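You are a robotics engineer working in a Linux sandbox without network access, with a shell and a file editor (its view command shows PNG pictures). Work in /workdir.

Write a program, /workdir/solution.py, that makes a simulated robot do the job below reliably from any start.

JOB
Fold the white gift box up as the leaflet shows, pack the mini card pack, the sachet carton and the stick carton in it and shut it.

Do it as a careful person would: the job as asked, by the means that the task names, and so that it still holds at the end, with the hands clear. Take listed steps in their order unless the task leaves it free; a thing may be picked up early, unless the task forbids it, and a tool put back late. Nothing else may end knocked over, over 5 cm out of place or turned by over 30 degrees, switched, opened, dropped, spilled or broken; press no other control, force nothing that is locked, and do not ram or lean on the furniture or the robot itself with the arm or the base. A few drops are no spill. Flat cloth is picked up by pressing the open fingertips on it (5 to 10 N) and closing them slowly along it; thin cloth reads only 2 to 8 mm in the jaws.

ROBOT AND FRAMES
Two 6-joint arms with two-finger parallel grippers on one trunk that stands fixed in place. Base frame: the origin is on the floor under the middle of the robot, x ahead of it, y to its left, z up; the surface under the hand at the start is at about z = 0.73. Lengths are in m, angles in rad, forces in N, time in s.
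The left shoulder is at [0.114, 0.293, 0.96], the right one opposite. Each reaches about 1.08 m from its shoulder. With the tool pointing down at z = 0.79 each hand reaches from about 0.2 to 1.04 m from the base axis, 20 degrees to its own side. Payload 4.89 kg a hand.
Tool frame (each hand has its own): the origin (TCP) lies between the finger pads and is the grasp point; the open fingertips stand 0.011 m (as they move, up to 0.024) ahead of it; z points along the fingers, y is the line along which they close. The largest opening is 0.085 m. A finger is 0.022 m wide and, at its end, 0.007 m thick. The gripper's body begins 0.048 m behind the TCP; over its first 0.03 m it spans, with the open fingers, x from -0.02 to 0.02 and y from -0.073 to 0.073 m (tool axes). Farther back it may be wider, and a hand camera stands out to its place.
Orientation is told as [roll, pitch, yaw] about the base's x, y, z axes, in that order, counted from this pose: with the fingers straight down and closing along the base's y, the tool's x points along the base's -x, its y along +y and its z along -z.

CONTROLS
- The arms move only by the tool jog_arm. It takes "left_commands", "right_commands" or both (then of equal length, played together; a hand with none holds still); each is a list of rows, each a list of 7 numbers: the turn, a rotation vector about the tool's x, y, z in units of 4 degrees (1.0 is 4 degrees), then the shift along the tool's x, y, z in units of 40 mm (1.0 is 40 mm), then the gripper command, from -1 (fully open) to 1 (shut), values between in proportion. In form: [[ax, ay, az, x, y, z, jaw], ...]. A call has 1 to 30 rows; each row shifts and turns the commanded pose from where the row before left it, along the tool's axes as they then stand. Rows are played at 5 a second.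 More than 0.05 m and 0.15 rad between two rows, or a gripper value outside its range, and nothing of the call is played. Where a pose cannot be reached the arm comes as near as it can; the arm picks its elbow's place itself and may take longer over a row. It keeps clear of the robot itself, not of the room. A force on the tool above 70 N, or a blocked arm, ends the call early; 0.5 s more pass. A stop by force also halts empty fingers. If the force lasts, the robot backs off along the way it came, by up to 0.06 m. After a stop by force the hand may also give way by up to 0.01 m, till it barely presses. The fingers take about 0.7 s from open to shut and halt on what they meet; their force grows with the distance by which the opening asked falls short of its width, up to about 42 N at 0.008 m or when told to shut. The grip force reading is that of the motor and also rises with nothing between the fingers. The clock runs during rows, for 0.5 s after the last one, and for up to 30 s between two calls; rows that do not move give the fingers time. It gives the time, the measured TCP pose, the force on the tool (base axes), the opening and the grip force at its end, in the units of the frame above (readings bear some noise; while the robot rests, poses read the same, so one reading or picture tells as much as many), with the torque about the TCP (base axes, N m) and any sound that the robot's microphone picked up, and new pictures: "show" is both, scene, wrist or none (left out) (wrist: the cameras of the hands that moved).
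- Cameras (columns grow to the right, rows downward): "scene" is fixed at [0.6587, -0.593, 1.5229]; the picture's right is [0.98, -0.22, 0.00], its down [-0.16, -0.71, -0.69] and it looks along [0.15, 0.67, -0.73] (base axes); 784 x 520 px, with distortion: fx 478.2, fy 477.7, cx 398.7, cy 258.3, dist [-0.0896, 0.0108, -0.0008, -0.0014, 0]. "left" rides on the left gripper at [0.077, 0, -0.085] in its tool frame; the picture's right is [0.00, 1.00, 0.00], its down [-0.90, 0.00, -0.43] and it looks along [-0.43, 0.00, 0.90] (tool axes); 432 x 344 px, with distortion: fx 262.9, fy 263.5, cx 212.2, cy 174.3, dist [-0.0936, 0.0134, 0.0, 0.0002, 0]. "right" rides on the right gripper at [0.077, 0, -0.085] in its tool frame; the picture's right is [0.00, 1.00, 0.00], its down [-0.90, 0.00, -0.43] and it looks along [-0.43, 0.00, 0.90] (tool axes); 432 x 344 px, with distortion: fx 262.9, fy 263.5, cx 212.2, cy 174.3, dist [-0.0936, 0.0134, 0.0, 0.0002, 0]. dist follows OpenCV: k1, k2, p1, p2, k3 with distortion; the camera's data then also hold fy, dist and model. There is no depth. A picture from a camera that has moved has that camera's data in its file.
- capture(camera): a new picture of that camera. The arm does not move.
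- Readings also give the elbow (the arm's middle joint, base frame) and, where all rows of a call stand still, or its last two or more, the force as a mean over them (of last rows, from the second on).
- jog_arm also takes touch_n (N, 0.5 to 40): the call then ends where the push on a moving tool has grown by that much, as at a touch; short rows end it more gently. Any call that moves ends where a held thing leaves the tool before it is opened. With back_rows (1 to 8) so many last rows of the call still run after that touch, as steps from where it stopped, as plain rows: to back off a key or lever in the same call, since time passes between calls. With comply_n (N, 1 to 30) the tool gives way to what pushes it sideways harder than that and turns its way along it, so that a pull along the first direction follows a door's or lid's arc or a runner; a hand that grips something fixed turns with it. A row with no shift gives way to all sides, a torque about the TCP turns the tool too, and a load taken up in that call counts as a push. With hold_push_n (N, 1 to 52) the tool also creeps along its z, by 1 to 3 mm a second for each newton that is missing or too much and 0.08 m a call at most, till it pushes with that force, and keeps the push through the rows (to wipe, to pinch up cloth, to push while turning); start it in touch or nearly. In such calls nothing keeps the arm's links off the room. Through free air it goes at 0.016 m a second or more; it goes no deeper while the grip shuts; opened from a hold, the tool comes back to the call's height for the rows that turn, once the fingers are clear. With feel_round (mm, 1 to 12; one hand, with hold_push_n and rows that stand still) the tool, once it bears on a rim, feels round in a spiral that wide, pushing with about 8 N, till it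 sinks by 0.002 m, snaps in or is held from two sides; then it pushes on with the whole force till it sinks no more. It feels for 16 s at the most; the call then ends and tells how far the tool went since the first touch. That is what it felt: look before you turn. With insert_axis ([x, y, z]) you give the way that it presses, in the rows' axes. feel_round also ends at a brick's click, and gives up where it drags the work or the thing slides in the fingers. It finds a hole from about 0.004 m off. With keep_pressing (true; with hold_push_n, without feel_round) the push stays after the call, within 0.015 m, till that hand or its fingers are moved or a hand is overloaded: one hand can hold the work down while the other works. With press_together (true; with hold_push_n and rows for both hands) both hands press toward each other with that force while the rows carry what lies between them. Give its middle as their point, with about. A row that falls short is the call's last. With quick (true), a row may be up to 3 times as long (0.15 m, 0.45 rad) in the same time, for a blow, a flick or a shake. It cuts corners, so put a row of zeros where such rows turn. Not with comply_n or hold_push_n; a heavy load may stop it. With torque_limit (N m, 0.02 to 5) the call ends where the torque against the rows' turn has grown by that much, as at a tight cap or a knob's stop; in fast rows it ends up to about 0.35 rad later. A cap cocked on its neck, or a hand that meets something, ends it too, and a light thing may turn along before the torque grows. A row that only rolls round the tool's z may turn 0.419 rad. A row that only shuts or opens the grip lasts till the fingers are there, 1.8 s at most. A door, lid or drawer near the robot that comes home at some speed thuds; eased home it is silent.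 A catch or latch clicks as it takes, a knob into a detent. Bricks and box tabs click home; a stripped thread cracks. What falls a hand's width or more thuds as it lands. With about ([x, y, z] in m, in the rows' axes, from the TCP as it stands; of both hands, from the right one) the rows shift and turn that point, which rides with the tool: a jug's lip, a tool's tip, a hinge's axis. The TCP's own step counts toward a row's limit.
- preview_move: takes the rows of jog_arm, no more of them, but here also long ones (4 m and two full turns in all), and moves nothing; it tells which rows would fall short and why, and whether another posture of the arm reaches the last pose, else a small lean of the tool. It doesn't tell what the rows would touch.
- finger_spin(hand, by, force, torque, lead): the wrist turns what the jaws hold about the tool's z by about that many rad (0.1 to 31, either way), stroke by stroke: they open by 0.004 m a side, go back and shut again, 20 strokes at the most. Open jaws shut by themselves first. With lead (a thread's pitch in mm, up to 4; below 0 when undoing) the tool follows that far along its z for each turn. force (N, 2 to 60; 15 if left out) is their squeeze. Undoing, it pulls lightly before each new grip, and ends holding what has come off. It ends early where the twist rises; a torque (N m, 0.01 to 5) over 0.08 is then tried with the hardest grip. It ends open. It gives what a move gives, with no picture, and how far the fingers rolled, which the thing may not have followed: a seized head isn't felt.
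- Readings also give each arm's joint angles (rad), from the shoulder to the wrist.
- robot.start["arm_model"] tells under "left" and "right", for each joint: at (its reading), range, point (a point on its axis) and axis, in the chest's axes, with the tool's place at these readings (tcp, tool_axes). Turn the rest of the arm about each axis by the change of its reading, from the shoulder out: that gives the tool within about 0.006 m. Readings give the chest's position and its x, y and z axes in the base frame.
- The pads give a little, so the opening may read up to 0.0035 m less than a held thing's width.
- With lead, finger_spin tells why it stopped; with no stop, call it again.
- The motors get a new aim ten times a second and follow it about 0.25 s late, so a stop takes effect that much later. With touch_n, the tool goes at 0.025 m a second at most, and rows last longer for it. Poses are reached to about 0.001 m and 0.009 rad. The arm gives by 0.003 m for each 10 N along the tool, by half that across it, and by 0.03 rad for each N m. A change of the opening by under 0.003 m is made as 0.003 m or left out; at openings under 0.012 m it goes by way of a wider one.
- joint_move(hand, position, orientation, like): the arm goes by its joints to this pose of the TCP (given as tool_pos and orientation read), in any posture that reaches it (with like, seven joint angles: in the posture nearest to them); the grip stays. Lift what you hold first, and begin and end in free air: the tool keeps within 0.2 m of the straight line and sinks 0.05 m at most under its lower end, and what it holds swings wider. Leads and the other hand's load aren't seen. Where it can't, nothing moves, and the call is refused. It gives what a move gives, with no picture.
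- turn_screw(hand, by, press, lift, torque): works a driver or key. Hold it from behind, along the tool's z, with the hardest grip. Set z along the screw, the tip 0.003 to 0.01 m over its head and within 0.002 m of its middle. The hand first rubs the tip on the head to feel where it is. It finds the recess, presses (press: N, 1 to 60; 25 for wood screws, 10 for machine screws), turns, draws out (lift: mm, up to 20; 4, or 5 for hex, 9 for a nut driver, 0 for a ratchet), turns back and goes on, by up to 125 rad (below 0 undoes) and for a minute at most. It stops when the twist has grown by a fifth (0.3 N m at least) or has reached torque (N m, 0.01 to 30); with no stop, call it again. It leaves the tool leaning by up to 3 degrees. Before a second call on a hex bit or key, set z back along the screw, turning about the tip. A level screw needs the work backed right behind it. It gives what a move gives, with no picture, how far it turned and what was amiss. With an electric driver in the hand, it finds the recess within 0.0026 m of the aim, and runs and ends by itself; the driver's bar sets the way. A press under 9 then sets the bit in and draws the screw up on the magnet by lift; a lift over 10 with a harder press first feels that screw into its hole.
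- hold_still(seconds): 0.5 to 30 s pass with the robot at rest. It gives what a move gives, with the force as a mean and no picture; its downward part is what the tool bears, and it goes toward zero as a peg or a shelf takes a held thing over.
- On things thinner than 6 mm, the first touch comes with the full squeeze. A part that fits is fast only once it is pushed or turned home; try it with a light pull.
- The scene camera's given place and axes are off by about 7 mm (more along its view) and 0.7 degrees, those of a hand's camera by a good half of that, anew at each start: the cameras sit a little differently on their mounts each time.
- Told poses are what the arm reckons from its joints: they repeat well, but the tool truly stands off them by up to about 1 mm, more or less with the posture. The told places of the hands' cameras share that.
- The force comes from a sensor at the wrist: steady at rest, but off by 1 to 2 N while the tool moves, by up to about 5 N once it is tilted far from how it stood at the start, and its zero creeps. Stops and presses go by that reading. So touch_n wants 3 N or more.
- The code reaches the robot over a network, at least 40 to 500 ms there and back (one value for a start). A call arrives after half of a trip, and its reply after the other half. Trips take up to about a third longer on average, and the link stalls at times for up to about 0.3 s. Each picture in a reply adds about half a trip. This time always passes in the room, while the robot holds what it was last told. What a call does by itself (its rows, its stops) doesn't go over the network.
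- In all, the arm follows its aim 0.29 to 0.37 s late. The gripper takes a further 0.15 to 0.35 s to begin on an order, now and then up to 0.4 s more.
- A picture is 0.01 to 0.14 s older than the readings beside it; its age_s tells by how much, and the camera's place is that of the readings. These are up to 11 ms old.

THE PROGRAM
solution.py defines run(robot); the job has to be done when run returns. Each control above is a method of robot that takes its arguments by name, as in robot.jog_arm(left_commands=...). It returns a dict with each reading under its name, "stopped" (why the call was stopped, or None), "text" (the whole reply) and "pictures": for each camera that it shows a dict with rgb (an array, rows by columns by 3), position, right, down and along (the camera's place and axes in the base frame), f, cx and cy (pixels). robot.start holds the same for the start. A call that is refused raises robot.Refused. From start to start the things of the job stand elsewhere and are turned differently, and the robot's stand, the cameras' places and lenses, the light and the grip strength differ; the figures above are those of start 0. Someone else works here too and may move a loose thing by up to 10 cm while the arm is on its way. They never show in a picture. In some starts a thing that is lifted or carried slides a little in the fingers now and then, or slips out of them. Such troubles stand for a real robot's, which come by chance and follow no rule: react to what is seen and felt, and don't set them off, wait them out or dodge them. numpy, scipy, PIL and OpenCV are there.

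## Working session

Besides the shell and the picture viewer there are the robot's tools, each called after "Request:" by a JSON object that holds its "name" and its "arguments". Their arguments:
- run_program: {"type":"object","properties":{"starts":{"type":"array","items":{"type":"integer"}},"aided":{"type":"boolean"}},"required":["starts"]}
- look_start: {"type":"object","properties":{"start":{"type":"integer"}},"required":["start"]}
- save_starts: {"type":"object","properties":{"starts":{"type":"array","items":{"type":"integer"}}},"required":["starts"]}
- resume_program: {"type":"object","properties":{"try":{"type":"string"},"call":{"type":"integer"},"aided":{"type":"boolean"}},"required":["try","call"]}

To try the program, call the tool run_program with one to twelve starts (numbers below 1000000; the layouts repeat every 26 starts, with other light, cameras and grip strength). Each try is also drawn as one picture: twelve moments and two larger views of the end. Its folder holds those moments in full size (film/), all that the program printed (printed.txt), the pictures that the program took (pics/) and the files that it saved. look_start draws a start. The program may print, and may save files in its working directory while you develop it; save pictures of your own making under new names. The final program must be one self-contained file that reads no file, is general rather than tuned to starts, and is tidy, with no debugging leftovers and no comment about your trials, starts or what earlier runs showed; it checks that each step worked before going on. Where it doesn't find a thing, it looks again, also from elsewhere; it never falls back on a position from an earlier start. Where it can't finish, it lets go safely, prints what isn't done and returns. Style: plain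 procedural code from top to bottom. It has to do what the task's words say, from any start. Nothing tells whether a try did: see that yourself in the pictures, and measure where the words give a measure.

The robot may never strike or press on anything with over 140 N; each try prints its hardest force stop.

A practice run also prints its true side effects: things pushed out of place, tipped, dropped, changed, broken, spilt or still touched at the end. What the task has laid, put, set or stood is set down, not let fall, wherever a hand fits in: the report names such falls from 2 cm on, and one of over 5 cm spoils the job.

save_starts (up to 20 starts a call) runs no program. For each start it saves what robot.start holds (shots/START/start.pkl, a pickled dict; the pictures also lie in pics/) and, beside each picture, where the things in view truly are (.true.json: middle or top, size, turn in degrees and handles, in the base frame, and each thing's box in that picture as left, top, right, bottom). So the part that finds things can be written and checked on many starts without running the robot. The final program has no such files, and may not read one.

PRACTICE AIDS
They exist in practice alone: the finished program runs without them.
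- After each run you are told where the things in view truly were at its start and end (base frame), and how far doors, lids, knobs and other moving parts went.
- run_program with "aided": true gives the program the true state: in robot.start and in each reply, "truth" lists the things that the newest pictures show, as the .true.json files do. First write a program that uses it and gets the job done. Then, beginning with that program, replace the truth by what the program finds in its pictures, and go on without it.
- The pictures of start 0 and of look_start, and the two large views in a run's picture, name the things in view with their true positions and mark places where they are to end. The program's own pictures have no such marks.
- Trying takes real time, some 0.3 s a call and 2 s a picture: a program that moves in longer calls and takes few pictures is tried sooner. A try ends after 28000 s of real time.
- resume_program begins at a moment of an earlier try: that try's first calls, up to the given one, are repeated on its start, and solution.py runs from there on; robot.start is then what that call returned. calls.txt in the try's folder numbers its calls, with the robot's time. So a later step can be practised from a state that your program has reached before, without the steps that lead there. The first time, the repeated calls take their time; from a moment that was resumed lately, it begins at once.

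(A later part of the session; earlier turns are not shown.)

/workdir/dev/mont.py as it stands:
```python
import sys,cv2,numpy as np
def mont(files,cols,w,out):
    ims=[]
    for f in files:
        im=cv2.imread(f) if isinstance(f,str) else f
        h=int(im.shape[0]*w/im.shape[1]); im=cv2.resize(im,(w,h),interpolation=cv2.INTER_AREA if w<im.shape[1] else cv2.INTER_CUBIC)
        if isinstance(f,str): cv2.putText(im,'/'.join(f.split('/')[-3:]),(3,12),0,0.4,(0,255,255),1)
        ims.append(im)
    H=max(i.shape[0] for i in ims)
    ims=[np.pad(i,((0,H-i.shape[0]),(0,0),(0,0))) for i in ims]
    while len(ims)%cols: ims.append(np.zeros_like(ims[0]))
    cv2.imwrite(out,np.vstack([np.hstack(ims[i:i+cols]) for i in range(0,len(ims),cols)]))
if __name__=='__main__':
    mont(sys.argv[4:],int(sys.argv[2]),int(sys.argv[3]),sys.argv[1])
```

Request:
{"name": "run_program", "arguments": {"starts": [9120,9101,9102,9103,9109,9122,9100,9105,9111,9114,9119,9124]}}

```text
start 9120: the program ran to its end; ended at 858 s after 296 calls; force stops 0; side effects: none; picture: runs/093_start9120/film.png
truly, at the start (base frame, m): white gift box middle [0.515, -0.587, 0.731], turned 153.0 degrees; mini card pack middle [0.755, -0.301, 0.742], turned 55.0 degrees; white gift box inside top [0.514, -0.588, 0.733], turned 153.0 degrees; sachet carton middle [0.689, -0.255, 0.742], turned 54.0 degrees; stick carton middle [0.81, -0.339, 0.742], turned 56.0 degrees; white gift box right side middle [0.399, -0.527, 0.731], turned to 0.0 degrees (shut 90.0, open 0.0); white gift box right back ear middle [0.35, -0.622, 0.731], turned to 0.0 degrees (shut 90.0, open 0.0); white gift box back wall middle [0.464, -0.685, 0.731], turned to -0.0 degrees (shut 90.0, open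 0.0); white gift box right front ear middle [0.449, -0.431, 0.731], turned to -0.0 degrees (shut 90.0, open 0.0); white gift box right lid wing middle [0.308, -0.727, 0.731], turned to 0.0 degrees (shut 90.0, open 0.0); white gift box front wall middle [0.566, -0.488, 0.731], turned to -0.0 degrees (shut 90.0, open 0.0); white gift box lid middle [0.415, -0.779, 0.731], turned to 0.0 degrees (shut 90.0, open 0.0); white gift box wall top middle [0.581, -0.46, 0.731], turned to -0.0 degrees (shut 90.0, open 0.0); white gift box left side middle [0.631, -0.647, 0.731], turned to 0.0 degrees (shut 90.0, open 0.0); white gift box left back ear middle [0.581, -0.742, 0.731], turned to 0.0 degrees (shut 90.0, open 0.0); white gift box inner wall middle [0.596, -0.431, 0.731], turned to -0.0 degrees (shut 90.0, open 0.0)
truly, at the end (base frame, m): white gift box middle [0.564, -0.412, 0.731], turned 134.0 degrees; mini card pack middle [0.597, -0.442, 0.741], turned -45.0 degrees; white gift box inside top [0.563, -0.413, 0.733], turned 134.0 degrees; sachet carton middle [0.536, -0.379, 0.741], turned -45.0 degrees; stick carton middle [0.525, -0.451, 0.741], turned -45.0 degrees; white gift box lid middle [0.559, -0.417, 0.789], turned to 92.5 degrees (shut 90.0, open 0.0); white gift box wall top middle [0.62, -0.357, 0.789], turned to 91.9 degrees (shut 90.0, open 0.0); white gift box left side middle [0.635, -0.485, 0.761], turned to 89.6 degrees (shut 90.0, open 0.0); white gift box lid flap middle [0.614, -0.363, 0.764], turned to 87.4 degrees (shut 90.0, open 0.0); white gift box left front ear middle [0.67, -0.409, 0.761], turned to 89.6 degrees (shut 90.0, open 0.0); white gift box inner wall middle [0.617, -0.36, 0.761], turned to 87.4 degrees (shut 90.0, open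 0.0); white gift box back wall middle [0.505, -0.47, 0.761], turned to 87.9 degrees (shut 90.0, open 0.0); white gift box front wall middle [0.622, -0.355, 0.761], turned to 89.5 degrees (shut 90.0, open 0.0); white gift box right lid wing middle [0.494, -0.347, 0.767], turned to 94.9 degrees (shut 90.0, open 0.0); white gift box right front ear middle [0.569, -0.306, 0.761], turned to 89.6 degrees (shut 90.0, open 0.0); white gift box right side middle [0.492, -0.339, 0.761], turned to 89.4 degrees (shut 90.0, open 0.0)
truly, parts that move: white gift box right side turns from 90 (shut) to 0 (open) degrees: 0 at the start, 0 to 147.4 on the way, 89.4 at the end; white gift box right back ear turns from 90 (shut) to 0 (open) degrees: 0 at the start, -29.5 to 157.6 on the way, 89.5 at the end; white gift box back wall turns from 90 (shut) to 0 (open) degrees: -0 at the start, -0.2 to 90.4 on the way, 87.9 at the end; white gift box right front ear turns from 90 (shut) to 0 (open) degrees: -0 at the start, -29.5 to 157.7 on the way, 89.6 at the end; white gift box right lid wing turns from 90 (shut) to 0 (open) degrees: 0 at the start, 0 to 160.8 on the way, 94.9 at the end; white gift box front wall turns from 90 (shut) to 0 (open) degrees: -0 at the start, -0 to 90.5 on the way, 89.5 at the end; white gift box lid turns from 90 (shut) to 0 (open) degrees: 0 at the start, -0.5 to 92.5 on the way, 92.5 at the end; white gift box wall top turns from 90 (shut) to 0 (open) degrees: -0 at the start, -0 to 96.8 on the way, 91.9 at the end
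The box is folded, packed and shut.

start 9101: the program ran to its end; ended at 866 s after 291 calls; force stops 0; side effects: none; picture: runs/093_start9101/film.png
truly, at the start (base frame, m): white gift box middle [0.554, -0.578, 0.731], turned 133.0 degrees; mini card pack middle [0.801, -0.339, 0.742], turned 2.0 degrees; white gift box inside top [0.553, -0.579, 0.733], turned 133.0 degrees; sachet carton middle [0.798, -0.259, 0.742], turned 1.0 degrees; stick carton middle [0.803, -0.406, 0.742], turned 3.0 degrees; white gift box back wall middle [0.473, -0.654, 0.731], turned to -0.0 degrees (shut 90.0, open 0.0); white gift box right back ear middle [0.386, -0.556, 0.731], turned to 0.0 degrees (shut 90.0, open 0.0); white gift box lid middle [0.397, -0.726, 0.731], turned to 0.0 degrees (shut 90.0, open 0.0); white gift box right lid wing middle [0.312, -0.641, 0.731], turned to 0.0 degrees (shut 90.0, open 0.0); white gift box right side middle [0.464, -0.483, 0.731], turned to 0.0 degrees (shut 90.0, open 0.0); white gift box left back ear middle [0.565, -0.746, 0.731], turned to 0.0 degrees (shut 90.0, open 0.0); white gift box left lid wing middle [0.476, -0.815, 0.731], turned to 0.0 degrees (shut 90.0, open 0.0); white gift box lid flap middle [0.323, -0.795, 0.731], turned to 0.0 degrees (shut 90.0, open 0.0); white gift box left side middle [0.644, -0.673, 0.731], turned to 0.0 degrees (shut 90.0, open 0.0); white gift box front wall middle [0.635, -0.502, 0.731], turned to -0.0 degrees (shut 90.0, open 0.0); white gift box right front ear middle [0.543, -0.409, 0.731], turned to -0.0 degrees (shut 90.0, open 0.0)
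truly, at the end (base frame, m): white gift box middle [0.584, -0.46, 0.731], turned 135.0 degrees; sachet carton middle [0.557, -0.425, 0.741], turned -44.0 degrees; stick carton middle [0.547, -0.495, 0.741], turned -44.0 degrees; white gift box lid middle [0.579, -0.465, 0.788], turned to 93.2 degrees (shut 90.0, open 0.0); white gift box wall top middle [0.639, -0.404, 0.79], turned to 86.9 degrees (shut 90.0, open 0.0); white gift box left lid wing middle [0.649, -0.529, 0.766], turned to 95.6 degrees (shut 90.0, open 0.0); white gift box left side middle [0.656, -0.531, 0.761], turned to 89.6 degrees (shut 90.0, open 0.0); white gift box lid flap middle [0.633, -0.41, 0.762], turned to 86.6 degrees (shut 90.0, open 0.0); white gift box inner wall middle [0.636, -0.406, 0.761], turned to 92.4 degrees (shut 90.0, open 0.0); white gift box front wall middle [0.641, -0.401, 0.761], turned to 89.5 degrees (shut 90.0, open 0.0); white gift box back wall middle [0.526, -0.519, 0.761], turned to 87.9 degrees (shut 90.0, open 0.0); white gift box right lid wing middle [0.513, -0.396, 0.766], turned to 94.8 degrees (shut 90.0, open 0.0); white gift box right front ear middle [0.587, -0.353, 0.761], turned to 89.6 degrees (shut 90.0, open 0.0); white gift box right side middle [0.511, -0.388, 0.761], turned to 89.6 degrees (shut 90.0, open 0.0); gift tray middle [0.8, -0.327, 0.736], turned 2.0 degrees; box leaflet middle [0.754, -0.831, 0.863], turned -126.0 degrees
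truly, parts that move: white gift box back wall turns from 90 (shut) to 0 (open) degrees: -0 at the start, -0.3 to 90.4 on the way, 87.9 at the end; white gift box right back ear turns from 90 (shut) to 0 (open) degrees: 0 at the start, -32.6 to 157 on the way, 89.6 at the end; white gift box lid turns from 90 (shut) to 0 (open) degrees: 0 at the start, -0.5 to 93.3 on the way, 93.2 at the end; white gift box right lid wing turns from 90 (shut) to 0 (open) degrees: 0 at the start, 0 to 160.7 on the way, 94.8 at the end; white gift box right side turns from 90 (shut) to 0 (open) degrees: 0 at the start, 0 to 148.2 on the way, 89.6 at the end; white gift box left back ear turns from 90 (shut) to 0 (open) degrees: 0 at the start, -32.6 to 154.2 on the way, 89.5 at the end; white gift box left lid wing turns from 90 (shut) to 0 (open) degrees: 0 at the start, 0 to 162.1 on the way, 95.6 at the end; white gift box lid flap turns from 90 (shut) to 0 (open) degrees: 0 at the start, 0 to 133.8 on the way, 86.6 at the end
The box is folded, packed and shut.

start 9102: the program ran to its end; ended at 928 s after 301 calls; force stops 0; side effects: none; picture: runs/093_start9102/film.png
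truly, at the start (base frame, m): white gift box middle [0.661, -0.377, 0.731], turned 136.0 degrees; mini card pack middle [0.944, -0.113, 0.742], turned 99.0 degrees; white gift box inside top [0.66, -0.378, 0.733], turned 136.0 degrees; sachet carton middle [0.865, -0.126, 0.742], turned 98.0 degrees; stick carton middle [1.01, -0.102, 0.742], turned 100.0 degrees; white gift box back wall middle [0.585, -0.457, 0.731], turned to -0.0 degrees (shut 90.0, open 0.0); white gift box right back ear middle [0.493, -0.364, 0.731], turned to 0.0 degrees (shut 90.0, open 0.0); white gift box lid middle [0.512, -0.533, 0.731], turned to 0.0 degrees (shut 90.0, open 0.0); white gift box right lid wing middle [0.423, -0.453, 0.731], turned to 0.0 degrees (shut 90.0, open 0.0); white gift box right side middle [0.567, -0.286, 0.731], turned to 0.0 degrees (shut 90.0, open 0.0); white gift box left back ear middle [0.681, -0.545, 0.731], turned to 0.0 degrees (shut 90.0, open 0.0); white gift box left lid wing middle [0.596, -0.618, 0.731], turned to 0.0 degrees (shut 90.0, open 0.0); white gift box lid flap middle [0.442, -0.606, 0.731], turned to 0.0 degrees (shut 90.0, open 0.0); white gift box left side middle [0.756, -0.467, 0.731], turned to 0.0 degrees (shut 90.0, open 0.0); white gift box front wall middle [0.738, -0.297, 0.731], turned to -0.0 degrees (shut 90.0, open 0.0); white gift box right front ear middle [0.641, -0.209, 0.731], turned to -0.0 degrees (shut 90.0, open 0.0)
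truly, at the end (base frame, m): mini card pack middle [0.689, -0.35, 0.741], turned -46.0 degrees; sachet carton middle [0.627, -0.286, 0.741], turned -45.0 degrees; white gift box lid middle [0.65, -0.326, 0.79], turned to 91.8 degrees (shut 90.0, open 0.0); white gift box wall top middle [0.711, -0.266, 0.79], turned to 89.1 degrees (shut 90.0, open 0.0); white gift box left lid wing middle [0.72, -0.391, 0.768], turned to 95.1 degrees (shut 90.0, open 0.0); white gift box left side middle [0.727, -0.393, 0.761], turned to 89.7 degrees (shut 90.0, open 0.0); white gift box lid flap middle [0.705, -0.271, 0.766], turned to 88.0 degrees (shut 90.0, open 0.0); white gift box inner wall middle [0.708, -0.268, 0.761], turned to 90.2 degrees (shut 90.0, open 0.0); white gift box back wall middle [0.597, -0.379, 0.761], turned to 87.9 degrees (shut 90.0, open 0.0); white gift box front wall middle [0.713, -0.263, 0.761], turned to 89.5 degrees (shut 90.0, open 0.0); white gift box right lid wing middle [0.586, -0.256, 0.767], turned to 94.1 degrees (shut 90.0, open 0.0); white gift box right front ear middle [0.66, -0.214, 0.761], turned to 89.6 degrees (shut 90.0, open 0.0); white gift box right side middle [0.583, -0.249, 0.761], turned to 89.3 degrees (shut 90.0, open 0.0); box leaflet middle [0.869, -0.629, 0.863], turned -137.0 degrees; gift tray middle [0.932, -0.115, 0.736], turned 99.0 degrees
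truly, parts that move: white gift box back wall turns from 90 (shut) to 0 (open) degrees: -0 at the start, -0.1 to 90.4 on the way, 87.9 at the end; white gift box right back ear turns from 90 (shut) to 0 (open) degrees: 0 at the start, -28.2 to 159.5 on the way, 90.5 at the end; white gift box lid turns from 90 (shut) to 0 (open) degrees: 0 at the start, -0.5 to 91.8 on the way, 91.8 at the end; white gift box right lid wing turns from 90 (shut) to 0 (open) degrees: 0 at the start, 0 to 159.4 on the way, 94.1 at the end; white gift box right side turns from 90 (shut) to 0 (open) degrees: 0 at the start, 0 to 147.1 on the way, 89.3 at the end; white gift box left back ear turns from 90 (shut) to 0 (open) degrees: 0 at the start, -30 to 151.5 on the way, 89.5 at the end; white gift box left lid wing turns from 90 (shut) to 0 (open) degrees: 0 at the start, 0 to 161.1 on the way, 95.1 at the end; white gift box lid flap turns from 90 (shut) to 0 (open) degrees: 0 at the start, 0 to 132.2 on the way, 88 at the end
The box is folded, packed and shut.

start 9103: the program ran to its end; ended at 821 s after 291 calls; force stops 0; side effects: none; picture: runs/093_start9103/film.png
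truly, at the start (base frame, m): white gift box middle [0.695, -0.421, 0.731], turned 134.0 degrees; mini card pack middle [0.89, -0.117, 0.742], turned 130.0 degrees; white gift box inside top [0.694, -0.422, 0.733], turned 134.0 degrees; sachet carton middle [0.829, -0.168, 0.742], turned 129.0 degrees; stick carton middle [0.941, -0.074, 0.742], turned 131.0 degrees; white gift box back wall middle [0.615, -0.497, 0.731], turned to -0.0 degrees (shut 90.0, open 0.0); white gift box lid middle [0.538, -0.57, 0.731], turned to 0.0 degrees (shut 90.0, open 0.0); white gift box right back ear middle [0.527, -0.4, 0.731], turned to 0.0 degrees (shut 90.0, open 0.0); white gift box right lid wing middle [0.453, -0.486, 0.731], turned to 0.0 degrees (shut 90.0, open 0.0); white gift box right side middle [0.605, -0.326, 0.731], turned to 0.0 degrees (shut 90.0, open 0.0); white gift box lid flap middle [0.465, -0.639, 0.731], turned to 0.0 degrees (shut 90.0, open 0.0); white gift box left lid wing middle [0.618, -0.659, 0.731], turned to 0.0 degrees (shut 90.0, open 0.0); white gift box left back ear middle [0.707, -0.59, 0.731], turned to 0.0 degrees (shut 90.0, open 0.0); white gift box left side middle [0.785, -0.515, 0.731], turned to 0.0 degrees (shut 90.0, open 0.0); white gift box front wall middle [0.775, -0.344, 0.731], turned to -0.0 degrees (shut 90.0, open 0.0); white gift box right front ear middle [0.683, -0.252, 0.731], turned to -0.0 degrees (shut 90.0, open 0.0)
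truly, at the end (base frame, m): white gift box middle [0.655, -0.32, 0.731], turned 135.0 degrees; mini card pack middle [0.69, -0.349, 0.741], turned 135.0 degrees; white gift box inside top [0.653, -0.321, 0.733], turned 135.0 degrees; sachet carton middle [0.627, -0.288, 0.741], turned 135.0 degrees; stick carton middle [0.617, -0.36, 0.741], turned 135.0 degrees; white gift box lid middle [0.65, -0.325, 0.79], turned to 91.6 degrees (shut 90.0, open 0.0); white gift box wall top middle [0.71, -0.264, 0.789], turned to 90.9 degrees (shut 90.0, open 0.0); white gift box left lid wing middle [0.719, -0.389, 0.768], turned to 96.1 degrees (shut 90.0, open 0.0); white gift box left side middle [0.727, -0.392, 0.761], turned to 89.4 degrees (shut 90.0, open 0.0); white gift box lid flap middle [0.704, -0.27, 0.766], turned to 88.2 degrees (shut 90.0, open 0.0); white gift box left front ear middle [0.761, -0.315, 0.761], turned to 89.6 degrees (shut 90.0, open 0.0); white gift box inner wall middle [0.707, -0.267, 0.761], turned to 88.3 degrees (shut 90.0, open 0.0); white gift box back wall middle [0.596, -0.379, 0.761], turned to 87.9 degrees (shut 90.0, open 0.0); white gift box front wall middle [0.712, -0.262, 0.761], turned to 89.5 degrees (shut 90.0, open 0.0); white gift box right lid wing middle [0.585, -0.256, 0.768], turned to 96.7 degrees (shut 90.0, open 0.0); white gift box right front ear middle [0.658, -0.214, 0.761], turned to 89.6 degrees (shut 90.0, open 0.0)
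truly, parts that move: white gift box back wall turns from 90 (shut) to 0 (open) degrees: -0 at the start, -0.2 to 90.4 on the way, 87.9 at the end; white gift box lid turns from 90 (shut) to 0 (open) degrees: 0 at the start, -0.5 to 91.9 on the way, 91.6 at the end; white gift box right back ear turns from 90 (shut) to 0 (open) degrees: 0 at the start, -36.1 to 159.8 on the way, 90.6 at the end; white gift box right lid wing turns from 90 (shut) to 0 (open) degrees: 0 at the start, 0 to 164 on the way, 96.7 at the end; white gift box right side turns from 90 (shut) to 0 (open) degrees: 0 at the start, 0 to 149 on the way, 89.5 at the end; white gift box lid flap turns from 90 (shut) to 0 (open) degrees: 0 at the start, 0 to 134.1 on the way, 88.2 at the end; white gift box left lid wing turns from 90 (shut) to 0 (open) degrees: 0 at the start, 0 to 163.1 on the way, 96.1 at the end; white gift box left back ear turns from 90 (shut) to 0 (open) degrees: 0 at the start, -28.8 to 151.1 on the way, 89.5 at the end
The box is folded, packed and shut.

start 9109: the program ran to its end; ended at 816 s after 300 calls; force stops 0; side effects: none; picture: runs/093_start9109/film.png
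truly, at the start (base frame, m): white gift box middle [0.656, -0.39, 0.731], turned 139.0 degrees; mini card pack middle [0.929, -0.084, 0.742], turned 153.0 degrees; white gift box inside top [0.655, -0.392, 0.733], turned 139.0 degrees; sachet carton middle [0.893, -0.155, 0.742], turned 152.0 degrees; stick carton middle [0.96, -0.024, 0.742], turned 154.0 degrees; white gift box back wall middle [0.583, -0.474, 0.731], turned to -0.0 degrees (shut 90.0, open 0.0); white gift box right side middle [0.557, -0.305, 0.731], turned to 0.0 degrees (shut 90.0, open 0.0); white gift box right back ear middle [0.487, -0.386, 0.731], turned to 0.0 degrees (shut 90.0, open 0.0); white gift box front wall middle [0.729, -0.307, 0.731], turned to -0.0 degrees (shut 90.0, open 0.0); white gift box lid middle [0.513, -0.553, 0.731], turned to 0.0 degrees (shut 90.0, open 0.0); white gift box left side middle [0.754, -0.476, 0.731], turned to 0.0 degrees (shut 90.0, open 0.0); white gift box left back ear middle [0.683, -0.557, 0.731], turned to 0.0 degrees (shut 90.0, open 0.0); white gift box right front ear middle [0.628, -0.224, 0.731], turned to -0.0 degrees (shut 90.0, open 0.0); white gift box right lid wing middle [0.421, -0.477, 0.731], turned to 0.0 degrees (shut 90.0, open 0.0); white gift box wall top middle [0.75, -0.283, 0.731], turned to -0.0 degrees (shut 90.0, open 0.0); white gift box left lid wing middle [0.601, -0.635, 0.731], turned to 0.0 degrees (shut 90.0, open 0.0)
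truly, at the end (base frame, m): white gift box middle [0.654, -0.321, 0.731], turned 134.0 degrees; mini card pack middle [0.69, -0.349, 0.741], turned 134.0 degrees; white gift box inside top [0.653, -0.322, 0.733], turned 134.0 degrees; stick carton middle [0.615, -0.358, 0.741], turned 134.0 degrees; white gift box lid middle [0.65, -0.326, 0.787], turned to 93.5 degrees (shut 90.0, open 0.0); white gift box wall top middle [0.711, -0.266, 0.789], turned to 90.7 degrees (shut 90.0, open 0.0); white gift box left lid wing middle [0.718, -0.392, 0.765], turned to 95.9 degrees (shut 90.0, open 0.0); white gift box left side middle [0.725, -0.394, 0.761], turned to 89.7 degrees (shut 90.0, open 0.0); white gift box left front ear middle [0.761, -0.318, 0.761], turned to 89.6 degrees (shut 90.0, open 0.0); white gift box lid flap middle [0.705, -0.272, 0.76], turned to 86.4 degrees (shut 90.0, open 0.0); white gift box inner wall middle [0.708, -0.269, 0.761], turned to 88.6 degrees (shut 90.0, open 0.0); white gift box back wall middle [0.595, -0.379, 0.761], turned to 88.2 degrees (shut 90.0, open 0.0); white gift box front wall middle [0.713, -0.264, 0.761], turned to 89.5 degrees (shut 90.0, open 0.0); white gift box right lid wing middle [0.585, -0.256, 0.765], turned to 94.0 degrees (shut 90.0, open 0.0); white gift box right front ear middle [0.66, -0.215, 0.761], turned to 89.6 degrees (shut 90.0, open 0.0); white gift box right side middle [0.583, -0.248, 0.761], turned to 89.6 degrees (shut 90.0, open 0.0)
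truly, parts that move: white gift box back wall turns from 90 (shut) to 0 (open) degrees: -0 at the start, -0.1 to 90.4 on the way, 88.2 at the end; white gift box right side turns from 90 (shut) to 0 (open) degrees: 0 at the start, 0 to 149.7 on the way, 89.6 at the end; white gift box right back ear turns from 90 (shut) to 0 (open) degrees: 0 at the start, -39 to 160.6 on the way, 92.6 at the end; white gift box front wall turns from 90 (shut) to 0 (open) degrees: -0 at the start, -0 to 90.4 on the way, 89.5 at the end; white gift box lid turns from 90 (shut) to 0 (open) degrees: 0 at the start, -0.4 to 93.5 on the way, 93.5 at the end; white gift box left side turns from 90 (shut) to 0 (open) degrees: 0 at the start, 0 to 148.4 on the way, 89.7 at the end; white gift box left back ear turns from 90 (shut) to 0 (open) degrees: 0 at the start, -33.6 to 152.1 on the way, 89.5 at the end; white gift box right front ear turns from 90 (shut) to 0 (open) degrees: -0 at the start, -39.1 to 154.4 on the way, 89.6 at the end
The box is folded, packed and shut.

start 9122: the program ran to its end; ended at 827 s after 300 calls; force stops 0; side effects: none; picture: runs/093_start9122/film.png
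truly, at the start (base frame, m): white gift box middle [0.756, -0.331, 0.731], turned 134.0 degrees; mini card pack middle [0.932, -0.037, 0.742], turned -39.0 degrees; white gift box inside top [0.755, -0.332, 0.733], turned 134.0 degrees; sachet carton middle [0.983, 0.025, 0.742], turned -40.0 degrees; stick carton middle [0.89, -0.088, 0.742], turned -38.0 degrees; white gift box right lid wing middle [0.515, -0.398, 0.731], turned to 0.0 degrees (shut 90.0, open 0.0); white gift box lid middle [0.601, -0.481, 0.731], turned to 0.0 degrees (shut 90.0, open 0.0); white gift box lid flap middle [0.528, -0.551, 0.731], turned to 0.0 degrees (shut 90.0, open 0.0); white gift box right back ear middle [0.588, -0.312, 0.731], turned to 0.0 degrees (shut 90.0, open 0.0); white gift box back wall middle [0.677, -0.408, 0.731], turned to -0.0 degrees (shut 90.0, open 0.0); white gift box left lid wing middle [0.681, -0.569, 0.731], turned to 0.0 degrees (shut 90.0, open 0.0); white gift box right side middle [0.666, -0.237, 0.731], turned to 0.0 degrees (shut 90.0, open 0.0); white gift box left back ear middle [0.77, -0.5, 0.731], turned to 0.0 degrees (shut 90.0, open 0.0); white gift box left side middle [0.847, -0.425, 0.731], turned to 0.0 degrees (shut 90.0, open 0.0); white gift box right front ear middle [0.743, -0.162, 0.731], turned to -0.0 degrees (shut 90.0, open 0.0); white gift box front wall middle [0.836, -0.254, 0.731], turned to -0.0 degrees (shut 90.0, open 0.0)
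truly, at the end (base frame, m): white gift box middle [0.656, -0.32, 0.731], turned 135.0 degrees; mini card pack middle [0.693, -0.349, 0.741], turned -45.0 degrees; sachet carton middle [0.628, -0.285, 0.741], turned -45.0 degrees; white gift box lid middle [0.651, -0.325, 0.789], turned to 92.6 degrees (shut 90.0, open 0.0); white gift box wall top middle [0.712, -0.264, 0.79], turned to 89.8 degrees (shut 90.0, open 0.0); white gift box left side middle [0.728, -0.392, 0.761], turned to 89.5 degrees (shut 90.0, open 0.0); white gift box lid flap middle [0.706, -0.27, 0.764], turned to 87.2 degrees (shut 90.0, open 0.0); white gift box inner wall middle [0.709, -0.267, 0.761], turned to 89.5 degrees (shut 90.0, open 0.0); white gift box back wall middle [0.598, -0.379, 0.761], turned to 87.9 degrees (shut 90.0, open 0.0); white gift box front wall middle [0.714, -0.262, 0.761], turned to 89.5 degrees (shut 90.0, open 0.0); white gift box right lid wing middle [0.586, -0.256, 0.766], turned to 94.8 degrees (shut 90.0, open 0.0); white gift box right front ear middle [0.661, -0.213, 0.761], turned to 89.6 degrees (shut 90.0, open 0.0); white gift box right side middle [0.584, -0.248, 0.761], turned to 89.6 degrees (shut 90.0, open 0.0); gift tray middle [0.94, -0.027, 0.736], turned -39.0 degrees; box leaflet middle [0.952, -0.561, 0.863], turned -133.0 degrees
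truly, parts that move: white gift box right lid wing turns from 90 (shut) to 0 (open) degrees: 0 at the start, 0 to 160.9 on the way, 94.8 at the end; white gift box lid turns from 90 (shut) to 0 (open) degrees: 0 at the start, -0.5 to 92.6 on the way, 92.6 at the end; white gift box lid flap turns from 90 (shut) to 0 (open) degrees: 0 at the start, 0 to 133.2 on the way, 87.2 at the end; white gift box right back ear turns from 90 (shut) to 0 (open) degrees: 0 at the start, -31.1 to 157.8 on the way, 89.7 at the end; white gift box back wall turns from 90 (shut) to 0 (open) degrees: -0 at the start, -0.3 to 90.4 on the way, 87.9 at the end; white gift box left lid wing turns from 90 (shut) to 0 (open) degrees: 0 at the start, 0 to 161.2 on the way, 94.8 at the end; white gift box right side turns from 90 (shut) to 0 (open) degrees: 0 at the start, 0 to 147.8 on the way, 89.6 at the end; white gift box left back ear turns from 90 (shut) to 0 (open) degrees: 0 at the start, -27.9 to 154.3 on the way, 89.5 at the end
The box is folded, packed and shut.

start 9100: the program ran to its end; ended at 842 s after 288 calls; force stops 0; side effects: none; picture: runs/093_start9100/film.png
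truly, at the start (base frame, m): white gift box middle [0.771, 0.045, 0.731], turned -163.0 degrees; mini card pack middle [0.84, 0.388, 0.742], turned -49.0 degrees; white gift box inside top [0.771, 0.043, 0.733], turned -163.0 degrees; sachet carton middle [0.9, 0.441, 0.742], turned -50.0 degrees; stick carton middle [0.79, 0.344, 0.742], turned -48.0 degrees; white gift box right back ear middle [0.677, -0.096, 0.731], turned to 0.0 degrees (shut 90.0, open 0.0); white gift box right side middle [0.646, 0.007, 0.731], turned to 0.0 degrees (shut 90.0, open 0.0); white gift box right lid wing middle [0.719, -0.2, 0.731], turned to 0.0 degrees (shut 90.0, open 0.0); white gift box right front ear middle [0.615, 0.11, 0.731], turned to -0.0 degrees (shut 90.0, open 0.0); white gift box back wall middle [0.803, -0.062, 0.731], turned to -0.0 degrees (shut 90.0, open 0.0); white gift box inner wall middle [0.72, 0.212, 0.731], turned to -0.0 degrees (shut 90.0, open 0.0); white gift box lid middle [0.833, -0.163, 0.731], turned to 0.0 degrees (shut 90.0, open 0.0); white gift box wall top middle [0.73, 0.182, 0.731], turned to -0.0 degrees (shut 90.0, open 0.0); white gift box front wall middle [0.739, 0.151, 0.731], turned to -0.0 degrees (shut 90.0, open 0.0)
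truly, at the end (base frame, m): white gift box middle [0.691, -0.03, 0.731], turned -180.0 degrees; mini card pack middle [0.735, -0.026, 0.741], turned 1.0 degrees; white gift box inside top [0.691, -0.032, 0.733], turned -180.0 degrees; sachet carton middle [0.648, -0.026, 0.741], turned 0.0 degrees; stick carton middle [0.688, -0.085, 0.741], turned 0.0 degrees; white gift box lid middle [0.691, -0.038, 0.789], turned to 92.2 degrees (shut 90.0, open 0.0); white gift box wall top middle [0.691, 0.048, 0.789], turned to 92.2 degrees (shut 90.0, open 0.0); white gift box left lid wing middle [0.786, -0.034, 0.767], turned to 94.7 degrees (shut 90.0, open 0.0); white gift box left side middle [0.792, -0.03, 0.761], turned to 89.7 degrees (shut 90.0, open 0.0); white gift box lid flap middle [0.691, 0.04, 0.765], turned to 87.6 degrees (shut 90.0, open 0.0); white gift box left back ear middle [0.763, -0.109, 0.761], turned to 89.5 degrees (shut 90.0, open 0.0); white gift box inner wall middle [0.691, 0.044, 0.761], turned to 87.1 degrees (shut 90.0, open 0.0); white gift box back wall middle [0.691, -0.113, 0.761], turned to 87.9 degrees (shut 90.0, open 0.0); white gift box front wall middle [0.691, 0.051, 0.761], turned to 89.5 degrees (shut 90.0, open 0.0); white gift box right lid wing middle [0.596, -0.034, 0.767], turned to 95.0 degrees (shut 90.0, open 0.0); white gift box right back ear middle [0.618, -0.109, 0.761], turned to 89.6 degrees (shut 90.0, open 0.0)
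truly, parts that move: white gift box right back ear turns from 90 (shut) to 0 (open) degrees: 0 at the start, -39 to 157.5 on the way, 89.6 at the end; white gift box right side turns from 90 (shut) to 0 (open) degrees: 0 at the start, 0 to 149.7 on the way, 89.5 at the end; white gift box right lid wing turns from 90 (shut) to 0 (open) degrees: 0 at the start, 0 to 161 on the way, 95 at the end; white gift box right front ear turns from 90 (shut) to 0 (open) degrees: -0 at the start, -39.1 to 154.9 on the way, 89.6 at the end; white gift box back wall turns from 90 (shut) to 0 (open) degrees: -0 at the start, -0.1 to 90.4 on the way, 87.9 at the end; white gift box inner wall turns from 90 (shut) to 0 (open) degrees: -0 at the start, -0 to 108.6 on the way, 87.1 at the end; white gift box lid turns from 90 (shut) to 0 (open) degrees: 0 at the start, -0.5 to 92.2 on the way, 92.2 at the end; white gift box wall top turns from 90 (shut) to 0 (open) degrees: -0 at the start, -0 to 98.1 on the way, 92.2 at the end
The box is folded, packed and shut.

start 9105: the program ran to its end; ended at 787 s after 288 calls; force stops 0; side effects: none; picture: runs/093_start9105/film.png
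truly, at the start (base frame, m): white gift box middle [0.778, -0.005, 0.731], turned 180.0 degrees; mini card pack middle [0.794, 0.345, 0.742], turned -166.0 degrees; white gift box inside top [0.778, -0.006, 0.733], turned 180.0 degrees; sachet carton middle [0.814, 0.267, 0.742], turned -167.0 degrees; stick carton middle [0.777, 0.41, 0.742], turned -165.0 degrees; white gift box right back ear middle [0.647, -0.112, 0.731], turned to 0.0 degrees (shut 90.0, open 0.0); white gift box right lid wing middle [0.658, -0.224, 0.731], turned to 0.0 degrees (shut 90.0, open 0.0); white gift box right side middle [0.647, -0.005, 0.731], turned to 0.0 degrees (shut 90.0, open 0.0); white gift box back wall middle [0.778, -0.115, 0.731], turned to -0.0 degrees (shut 90.0, open 0.0); white gift box lid middle [0.778, -0.221, 0.731], turned to 0.0 degrees (shut 90.0, open 0.0); white gift box right front ear middle [0.648, 0.103, 0.731], turned to -0.0 degrees (shut 90.0, open 0.0); white gift box lid flap middle [0.778, -0.322, 0.731], turned to 0.0 degrees (shut 90.0, open 0.0)
truly, at the end (base frame, m): white gift box middle [0.689, -0.03, 0.731], turned -180.0 degrees; mini card pack middle [0.734, -0.027, 0.741], turned -179.0 degrees; white gift box inside top [0.689, -0.032, 0.733], turned -180.0 degrees; sachet carton middle [0.643, -0.026, 0.741], turned -180.0 degrees; stick carton middle [0.687, -0.084, 0.741], turned -179.0 degrees; white gift box lid middle [0.689, -0.038, 0.789], turned to 92.7 degrees (shut 90.0, open 0.0); white gift box wall top middle [0.689, 0.048, 0.79], turned to 89.6 degrees (shut 90.0, open 0.0); white gift box left lid wing middle [0.785, -0.034, 0.766], turned to 94.1 degrees (shut 90.0, open 0.0); white gift box left side middle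 [0.791, -0.03, 0.761], turned to 89.5 degrees (shut 90.0, open 0.0); white gift box lid flap middle [0.689, 0.04, 0.763], turned to 87.1 degrees (shut 90.0, open 0.0); white gift box left back ear middle [0.762, -0.108, 0.761], turned to 89.5 degrees (shut 90.0, open 0.0); white gift box inner wall middle [0.689, 0.044, 0.761], turned to 89.7 degrees (shut 90.0, open 0.0); white gift box front wall middle [0.689, 0.051, 0.761], turned to 89.5 degrees (shut 90.0, open 0.0); white gift box back wall middle [0.69, -0.113, 0.761], turned to 87.9 degrees (shut 90.0, open 0.0); white gift box right lid wing middle [0.594, -0.035, 0.766], turned to 95.1 degrees (shut 90.0, open 0.0); white gift box right back ear middle [0.618, -0.11, 0.761], turned to 89.5 degrees (shut 90.0, open 0.0)
truly, parts that move: white gift box right back ear turns from 90 (shut) to 0 (open) degrees: 0 at the start, -32.8 to 155.1 on the way, 89.5 at the end; white gift box right lid wing turns from 90 (shut) to 0 (open) degrees: 0 at the start, 0 to 161.6 on the way, 95.1 at the end; white gift box right side turns from 90 (shut) to 0 (open) degrees: 0 at the start, 0 to 148.2 on the way, 89.5 at the end; white gift box back wall turns from 90 (shut) to 0 (open) degrees: -0 at the start, -0.1 to 90.4 on the way, 87.9 at the end; white gift box lid turns from 90 (shut) to 0 (open) degrees: 0 at the start, -0.5 to 92.9 on the way, 92.7 at the end; white gift box right front ear turns from 90 (shut) to 0 (open) degrees: -0 at the start, -32.8 to 157 on the way, 89.6 at the end; white gift box lid flap turns from 90 (shut) to 0 (open) degrees: 0 at the start, 0 to 135.4 on the way, 87.1 at the end; white gift box left lid wing turns from 90 (shut) to 0 (open) degrees: 0 at the start, 0 to 160 on the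 way, 94.1 at the end
The box is folded, packed and shut.

start 9111: the program ran to its end; ended at 898 s after 288 calls; force stops 0; side effects: none; picture: runs/093_start9111/film.png
truly, at the start (base frame, m): white gift box middle [0.754, 0.051, 0.731], turned -166.0 degrees; mini card pack middle [0.754, 0.411, 0.742], turned -29.0 degrees; white gift box inside top [0.754, 0.05, 0.733], turned -166.0 degrees; sachet carton middle [0.793, 0.481, 0.742], turned -30.0 degrees; stick carton middle [0.722, 0.352, 0.742], turned -28.0 degrees; white gift box right side middle [0.627, 0.02, 0.731], turned to 0.0 degrees (shut 90.0, open 0.0); white gift box right back ear middle [0.653, -0.085, 0.731], turned to 0.0 degrees (shut 90.0, open 0.0); white gift box right front ear middle [0.601, 0.124, 0.731], turned to -0.0 degrees (shut 90.0, open 0.0); white gift box right lid wing middle [0.691, -0.191, 0.731], turned to 0.0 degrees (shut 90.0, open 0.0); white gift box back wall middle [0.781, -0.056, 0.731], turned to -0.0 degrees (shut 90.0, open 0.0); white gift box front wall middle [0.727, 0.159, 0.731], turned to -0.0 degrees (shut 90.0, open 0.0); white gift box lid middle [0.806, -0.159, 0.731], turned to 0.0 degrees (shut 90.0, open 0.0); gift tray middle [0.76, 0.421, 0.736], turned -29.0 degrees; white gift box wall top middle [0.719, 0.19, 0.731], turned to -0.0 degrees (shut 90.0, open 0.0); white gift box inner wall middle [0.711, 0.221, 0.731], turned to -0.0 degrees (shut 90.0, open 0.0); white gift box left side middle [0.881, 0.083, 0.731], turned to 0.0 degrees (shut 90.0, open 0.0)
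truly, at the end (base frame, m): white gift box middle [0.689, -0.03, 0.731], turned -180.0 degrees; mini card pack middle [0.732, -0.027, 0.741], turned 0.0 degrees; white gift box inside top [0.689, -0.032, 0.733], turned -180.0 degrees; sachet carton middle [0.641, -0.029, 0.741], turned 0.0 degrees; stick carton middle [0.685, -0.087, 0.741], turned 0.0 degrees; white gift box lid middle [0.689, -0.037, 0.789], turned to 92.5 degrees (shut 90.0, open 0.0); white gift box wall top middle [0.688, 0.049, 0.79], turned to 89.1 degrees (shut 90.0, open 0.0); white gift box left lid wing middle [0.784, -0.033, 0.767], turned to 94.3 degrees (shut 90.0, open 0.0); white gift box left side middle [0.79, -0.029, 0.761], turned to 89.5 degrees (shut 90.0, open 0.0); white gift box lid flap middle [0.688, 0.04, 0.764], turned to 87.3 degrees (shut 90.0, open 0.0); white gift box left back ear middle [0.761, -0.108, 0.761], turned to 89.5 degrees (shut 90.0, open 0.0); white gift box inner wall middle [0.688, 0.045, 0.761], turned to 90.2 degrees (shut 90.0, open 0.0); white gift box back wall middle [0.689, -0.113, 0.761], turned to 87.9 degrees (shut 90.0, open 0.0); white gift box front wall middle [0.688, 0.052, 0.761], turned to 89.5 degrees (shut 90.0, open 0.0); white gift box right lid wing middle [0.593, -0.034, 0.767], turned to 94.7 degrees (shut 90.0, open 0.0); white gift box right back ear middle [0.617, -0.109, 0.761], turned to 89.5 degrees (shut 90.0, open 0.0)
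truly, parts that move: white gift box right side turns from 90 (shut) to 0 (open) degrees: 0 at the start, 0 to 148.4 on the way, 89.4 at the end; white gift box right back ear turns from 90 (shut) to 0 (open) degrees: 0 at the start, -33.6 to 155.1 on the way, 89.5 at the end; white gift box right front ear turns from 90 (shut) to 0 (open) degrees: -0 at the start, -33.6 to 158.3 on the way, 89.6 at the end; white gift box right lid wing turns from 90 (shut) to 0 (open) degrees: 0 at the start, 0 to 160.4 on the way, 94.7 at the end; white gift box back wall turns from 90 (shut) to 0 (open) degrees: -0 at the start, -0.1 to 90.4 on the way, 87.9 at the end; white gift box front wall turns from 90 (shut) to 0 (open) degrees: -0 at the start, -0 to 90.5 on the way, 89.5 at the end; white gift box lid turns from 90 (shut) to 0 (open) degrees: 0 at the start, -0.5 to 92.5 on the way, 92.5 at the end; white gift box wall top turns from 90 (shut) to 0 (open) degrees: -0 at the start, -0 to 97.4 on the way, 89.1 at the end
The box is folded, packed and shut.

start 9114: the program ran to its end; ended at 964 s after 306 calls; force stops 0; side effects: none; picture: runs/093_start9114/film.png
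truly, at the start (base frame, m): white gift box middle [0.734, 0.15, 0.731], turned -169.0 degrees; mini card pack middle [0.688, 0.512, 0.742], turned -163.0 degrees; white gift box inside top [0.735, 0.148, 0.733], turned -169.0 degrees; sachet carton middle [0.711, 0.436, 0.742], turned -164.0 degrees; stick carton middle [0.669, 0.576, 0.742], turned -162.0 degrees; white gift box right back ear middle [0.627, 0.019, 0.731], turned to 0.0 degrees (shut 90.0, open 0.0); white gift box right side middle [0.606, 0.124, 0.731], turned to 0.0 degrees (shut 90.0, open 0.0); white gift box right lid wing middle [0.66, -0.089, 0.731], turned to 0.0 degrees (shut 90.0, open 0.0); white gift box right front ear middle [0.585, 0.23, 0.731], turned to -0.0 degrees (shut 90.0, open 0.0); white gift box back wall middle [0.756, 0.041, 0.731], turned to -0.0 degrees (shut 90.0, open 0.0); white gift box lid middle [0.777, -0.062, 0.731], turned to 0.0 degrees (shut 90.0, open 0.0); white gift box front wall middle [0.713, 0.258, 0.731], turned to -0.0 degrees (shut 90.0, open 0.0); white gift box wall top middle [0.706, 0.29, 0.731], turned to -0.0 degrees (shut 90.0, open 0.0); white gift box lid flap middle [0.797, -0.161, 0.731], turned to 0.0 degrees (shut 90.0, open 0.0); white gift box inner wall middle [0.7, 0.321, 0.731], turned to -0.0 degrees (shut 90.0, open 0.0); white gift box left back ear middle [0.883, 0.07, 0.731], turned to 0.0 degrees (shut 90.0, open 0.0)
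truly, at the end (base frame, m): white gift box middle [0.69, -0.031, 0.731], turned -180.0 degrees; mini card pack middle [0.734, -0.027, 0.741], turned 179.0 degrees; white gift box inside top [0.69, -0.033, 0.733], turned -180.0 degrees; sachet carton middle [0.645, -0.028, 0.741], turned -180.0 degrees; stick carton middle [0.69, -0.085, 0.741], turned -180.0 degrees; white gift box lid middle [0.69, -0.038, 0.789], turned to 92.1 degrees (shut 90.0, open 0.0); white gift box wall top middle [0.69, 0.047, 0.789], turned to 90.9 degrees (shut 90.0, open 0.0); white gift box left lid wing middle [0.785, -0.034, 0.767], turned to 95.7 degrees (shut 90.0, open 0.0); white gift box left side middle [0.792, -0.031, 0.761], turned to 89.4 degrees (shut 90.0, open 0.0); white gift box lid flap middle [0.69, 0.039, 0.765], turned to 87.7 degrees (shut 90.0, open 0.0); white gift box left back ear middle [0.763, -0.109, 0.761], turned to 89.5 degrees (shut 90.0, open 0.0); white gift box inner wall middle [0.69, 0.044, 0.761], turned to 88.4 degrees (shut 90.0, open 0.0); white gift box back wall middle [0.691, -0.114, 0.761], turned to 87.8 degrees (shut 90.0, open 0.0); white gift box front wall middle [0.69, 0.051, 0.761], turned to 89.5 degrees (shut 90.0, open 0.0); white gift box right lid wing middle [0.596, -0.035, 0.767], turned to 96.4 degrees (shut 90.0, open 0.0); white gift box right front ear middle [0.618, 0.047, 0.761], turned to 89.6 degrees (shut 90.0, open 0.0)
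truly, parts that move: white gift box right back ear turns from 90 (shut) to 0 (open) degrees: 0 at the start, -45.8 to 153.6 on the way, 89.5 at the end; white gift box right side turns from 90 (shut) to 0 (open) degrees: 0 at the start, 0 to 151.5 on the way, 89.9 at the end; white gift box right lid wing turns from 90 (shut) to 0 (open) degrees: 0 at the start, 0 to 163.1 on the way, 96.4 at the end; white gift box right front ear turns from 90 (shut) to 0 (open) degrees: -0 at the start, -45.9 to 157.2 on the way, 89.6 at the end; white gift box back wall turns from 90 (shut) to 0 (open) degrees: -0 at the start, -0.1 to 90.4 on the way, 87.8 at the end; white gift box lid turns from 90 (shut) to 0 (open) degrees: 0 at the start, -0.5 to 92.4 on the way, 92.1 at the end; white gift box front wall turns from 90 (shut) to 0 (open) degrees: -0 at the start, -0 to 90.5 on the way, 89.5 at the end; white gift box wall top turns from 90 (shut) to 0 (open) degrees: -0 at the start, -0 to 96.4 on the way, 90.9 at the end
Trouble: the sachet carton is not in the fingers
The box is folded, packed and shut.

start 9119: the program ran to its end; ended at 835 s after 293 calls; force stops 0; side effects: none; picture: runs/093_start9119/film.png
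truly, at the start (base frame, m): white gift box middle [0.78, 0.064, 0.731], turned 176.0 degrees; mini card pack middle [0.841, 0.441, 0.742], turned 130.0 degrees; white gift box inside top [0.78, 0.062, 0.733], turned 176.0 degrees; sachet carton middle [0.779, 0.39, 0.742], turned 129.0 degrees; stick carton middle [0.892, 0.484, 0.742], turned 131.0 degrees; white gift box right lid wing middle [0.645, -0.147, 0.731], turned to 0.0 degrees (shut 90.0, open 0.0); white gift box right back ear middle [0.642, -0.034, 0.731], turned to 0.0 degrees (shut 90.0, open 0.0); white gift box lid middle [0.764, -0.152, 0.731], turned to 0.0 degrees (shut 90.0, open 0.0); white gift box back wall middle [0.772, -0.047, 0.731], turned to -0.0 degrees (shut 90.0, open 0.0); white gift box right side middle [0.65, 0.073, 0.731], turned to 0.0 degrees (shut 90.0, open 0.0); white gift box lid flap middle [0.757, -0.253, 0.731], turned to 0.0 degrees (shut 90.0, open 0.0); white gift box left lid wing middle [0.883, -0.164, 0.731], turned to 0.0 degrees (shut 90.0, open 0.0); white gift box left back ear middle [0.903, -0.053, 0.731], turned to 0.0 degrees (shut 90.0, open 0.0); white gift box right front ear middle [0.658, 0.181, 0.731], turned to -0.0 degrees (shut 90.0, open 0.0); white gift box front wall middle [0.789, 0.174, 0.731], turned to -0.0 degrees (shut 90.0, open 0.0); white gift box left side middle [0.911, 0.054, 0.731], turned to 0.0 degrees (shut 90.0, open 0.0)
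truly, at the end (base frame, m): white gift box middle [0.739, -0.033, 0.731], turned -180.0 degrees; mini card pack middle [0.785, -0.03, 0.741], turned 180.0 degrees; white gift box inside top [0.739, -0.034, 0.733], turned -180.0 degrees; sachet carton middle [0.694, -0.03, 0.741], turned 180.0 degrees; stick carton middle [0.736, -0.087, 0.741], turned 180.0 degrees; white gift box lid middle [0.739, -0.04, 0.791], turned to 90.8 degrees (shut 90.0, open 0.0); white gift box wall top middle [0.738, 0.046, 0.79], turned to 86.1 degrees (shut 90.0, open 0.0); white gift box left lid wing middle [0.834, -0.036, 0.769], turned to 94.6 degrees (shut 90.0, open 0.0); white gift box lid flap middle [0.739, 0.038, 0.769], turned to 88.8 degrees (shut 90.0, open 0.0); white gift box back wall middle [0.739, -0.115, 0.761], turned to 87.8 degrees (shut 90.0, open 0.0); white gift box left back ear middle [0.811, -0.111, 0.761], turned to 89.5 degrees (shut 90.0, open 0.0); white gift box left side middle [0.841, -0.032, 0.761], turned to 89.2 degrees (shut 90.0, open 0.0); white gift box inner wall middle [0.738, 0.042, 0.761], turned to 93.2 degrees (shut 90.0, open 0.0); white gift box right lid wing middle [0.644, -0.036, 0.769], turned to 95.3 degrees (shut 90.0, open 0.0); white gift box front wall middle [0.738, 0.049, 0.761], turned to 89.5 degrees (shut 90.0, open 0.0); white gift box right back ear middle [0.666, -0.111, 0.761], turned to 89.5 degrees (shut 90.0, open 0.0)
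truly, parts that move: white gift box right lid wing turns from 90 (shut) to 0 (open) degrees: 0 at the start, 0 to 161.9 on the way, 95.3 at the end; white gift box right back ear turns from 90 (shut) to 0 (open) degrees: 0 at the start, -29.2 to 156.8 on the way, 89.5 at the end; white gift box lid turns from 90 (shut) to 0 (open) degrees: 0 at the start, -0.5 to 91.3 on the way, 90.8 at the end; white gift box back wall turns from 90 (shut) to 0 (open) degrees: -0 at the start, -0.1 to 90.4 on the way, 87.8 at the end; white gift box right side turns from 90 (shut) to 0 (open) degrees: 0 at the start, 0 to 147.4 on the way, 89.2 at the end; white gift box lid flap turns from 90 (shut) to 0 (open) degrees: 0 at the start, 0 to 134.5 on the way, 88.8 at the end; white gift box left lid wing turns from 90 (shut) to 0 (open) degrees: 0 at the start, 0 to 161 on the way, 94.6 at the end; white gift box left back ear turns from 90 (shut) to 0 (open) degrees: 0 at the start, -27.9 to 152.2 on the way, 89.5 at the end
The box is folded, packed and shut.

start 9124: the program ran to its end; ended at 823 s after 306 calls; force stops 0; side effects: none; picture: runs/093_start9124/film.png
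truly, at the start (base frame, m): white gift box middle [0.792, 0.102, 0.731], turned 179.0 degrees; mini card pack middle [0.895, 0.46, 0.742], turned 160.0 degrees; white gift box inside top [0.792, 0.1, 0.733], turned 179.0 degrees; sachet carton middle [0.867, 0.385, 0.742], turned 159.0 degrees; stick carton middle [0.919, 0.523, 0.742], turned 161.0 degrees; white gift box right back ear middle [0.66, -0.004, 0.731], turned to 0.0 degrees (shut 90.0, open 0.0); white gift box right lid wing middle [0.67, -0.117, 0.731], turned to 0.0 degrees (shut 90.0, open 0.0); white gift box right side middle [0.661, 0.103, 0.731], turned to 0.0 degrees (shut 90.0, open 0.0); white gift box back wall middle [0.79, -0.009, 0.731], turned to -0.0 degrees (shut 90.0, open 0.0); white gift box right front ear middle [0.663, 0.211, 0.731], turned to -0.0 degrees (shut 90.0, open 0.0); white gift box lid middle [0.789, -0.115, 0.731], turned to 0.0 degrees (shut 90.0, open 0.0); white gift box inner wall middle [0.794, 0.277, 0.731], turned to -0.0 degrees (shut 90.0, open 0.0); gift tray middle [0.891, 0.449, 0.736], turned 160.0 degrees; white gift box lid flap middle [0.788, -0.216, 0.731], turned to 0.0 degrees (shut 90.0, open 0.0)
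truly, at the end (base frame, m): white gift box middle [0.691, -0.033, 0.731], turned 180.0 degrees; mini card pack middle [0.736, -0.027, 0.741], turned 180.0 degrees; white gift box inside top [0.691, -0.034, 0.733], turned 180.0 degrees; sachet carton middle [0.647, -0.028, 0.741], turned 180.0 degrees; stick carton middle [0.69, -0.087, 0.741], turned -180.0 degrees; white gift box lid middle [0.691, -0.04, 0.79], turned to 92.0 degrees (shut 90.0, open 0.0); white gift box wall top middle [0.691, 0.046, 0.79], turned to 88.3 degrees (shut 90.0, open 0.0); white gift box left lid wing middle [0.785, -0.036, 0.767], turned to 95.5 degrees (shut 90.0, open 0.0); white gift box left side middle [0.792, -0.033, 0.761], turned to 89.5 degrees (shut 90.0, open 0.0); white gift box lid flap middle [0.691, 0.038, 0.765], turned to 87.8 degrees (shut 90.0, open 0.0); white gift box left back ear middle [0.763, -0.111, 0.761], turned to 89.5 degrees (shut 90.0, open 0.0); white gift box inner wall middle [0.691, 0.042, 0.761], turned to 91.0 degrees (shut 90.0, open 0.0); white gift box back wall middle [0.691, -0.115, 0.761], turned to 87.8 degrees (shut 90.0, open 0.0); white gift box front wall middle [0.691, 0.049, 0.761], turned to 89.5 degrees (shut 90.0, open 0.0); white gift box right lid wing middle [0.596, -0.036, 0.767], turned to 96.3 degrees (shut 90.0, open 0.0); white gift box right back ear middle [0.618, -0.111, 0.761], turned to 89.5 degrees (shut 90.0, open 0.0)
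truly, parts that move: white gift box right back ear turns from 90 (shut) to 0 (open) degrees: 0 at the start, -47.7 to 155.4 on the way, 89.5 at the end; white gift box right lid wing turns from 90 (shut) to 0 (open) degrees: 0 at the start, 0 to 163.6 on the way, 96.3 at the end; white gift box right side turns from 90 (shut) to 0 (open) degrees: 0 at the start, 0 to 152 on the way, 89.7 at the end; white gift box back wall turns from 90 (shut) to 0 (open) degrees: -0 at the start, -0.1 to 90.4 on the way, 87.8 at the end; white gift box right front ear turns from 90 (shut) to 0 (open) degrees: -0 at the start, -47.7 to 154.6 on the way, 89.6 at the end; white gift box lid turns from 90 (shut) to 0 (open) degrees: 0 at the start, -0.5 to 92.3 on the way, 92 at the end; white gift box inner wall turns from 90 (shut) to 0 (open) degrees: -0 at the start, -0 to 109 on the way, 91 at the end; white gift box lid flap turns from 90 (shut) to 0 (open) degrees: 0 at the start, 0 to 135.6 on the way, 87.8 at the end
Trouble: the stick carton is not in the fingers
The box is folded, packed and shut.
```

```bash
cd /workdir; python dev/mont.py /tmp/m.png 4 330 $(for d in runs/093_start*; do ls $d/pics/*_right.png | tail -1; done)
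```

```text
(no output)
```

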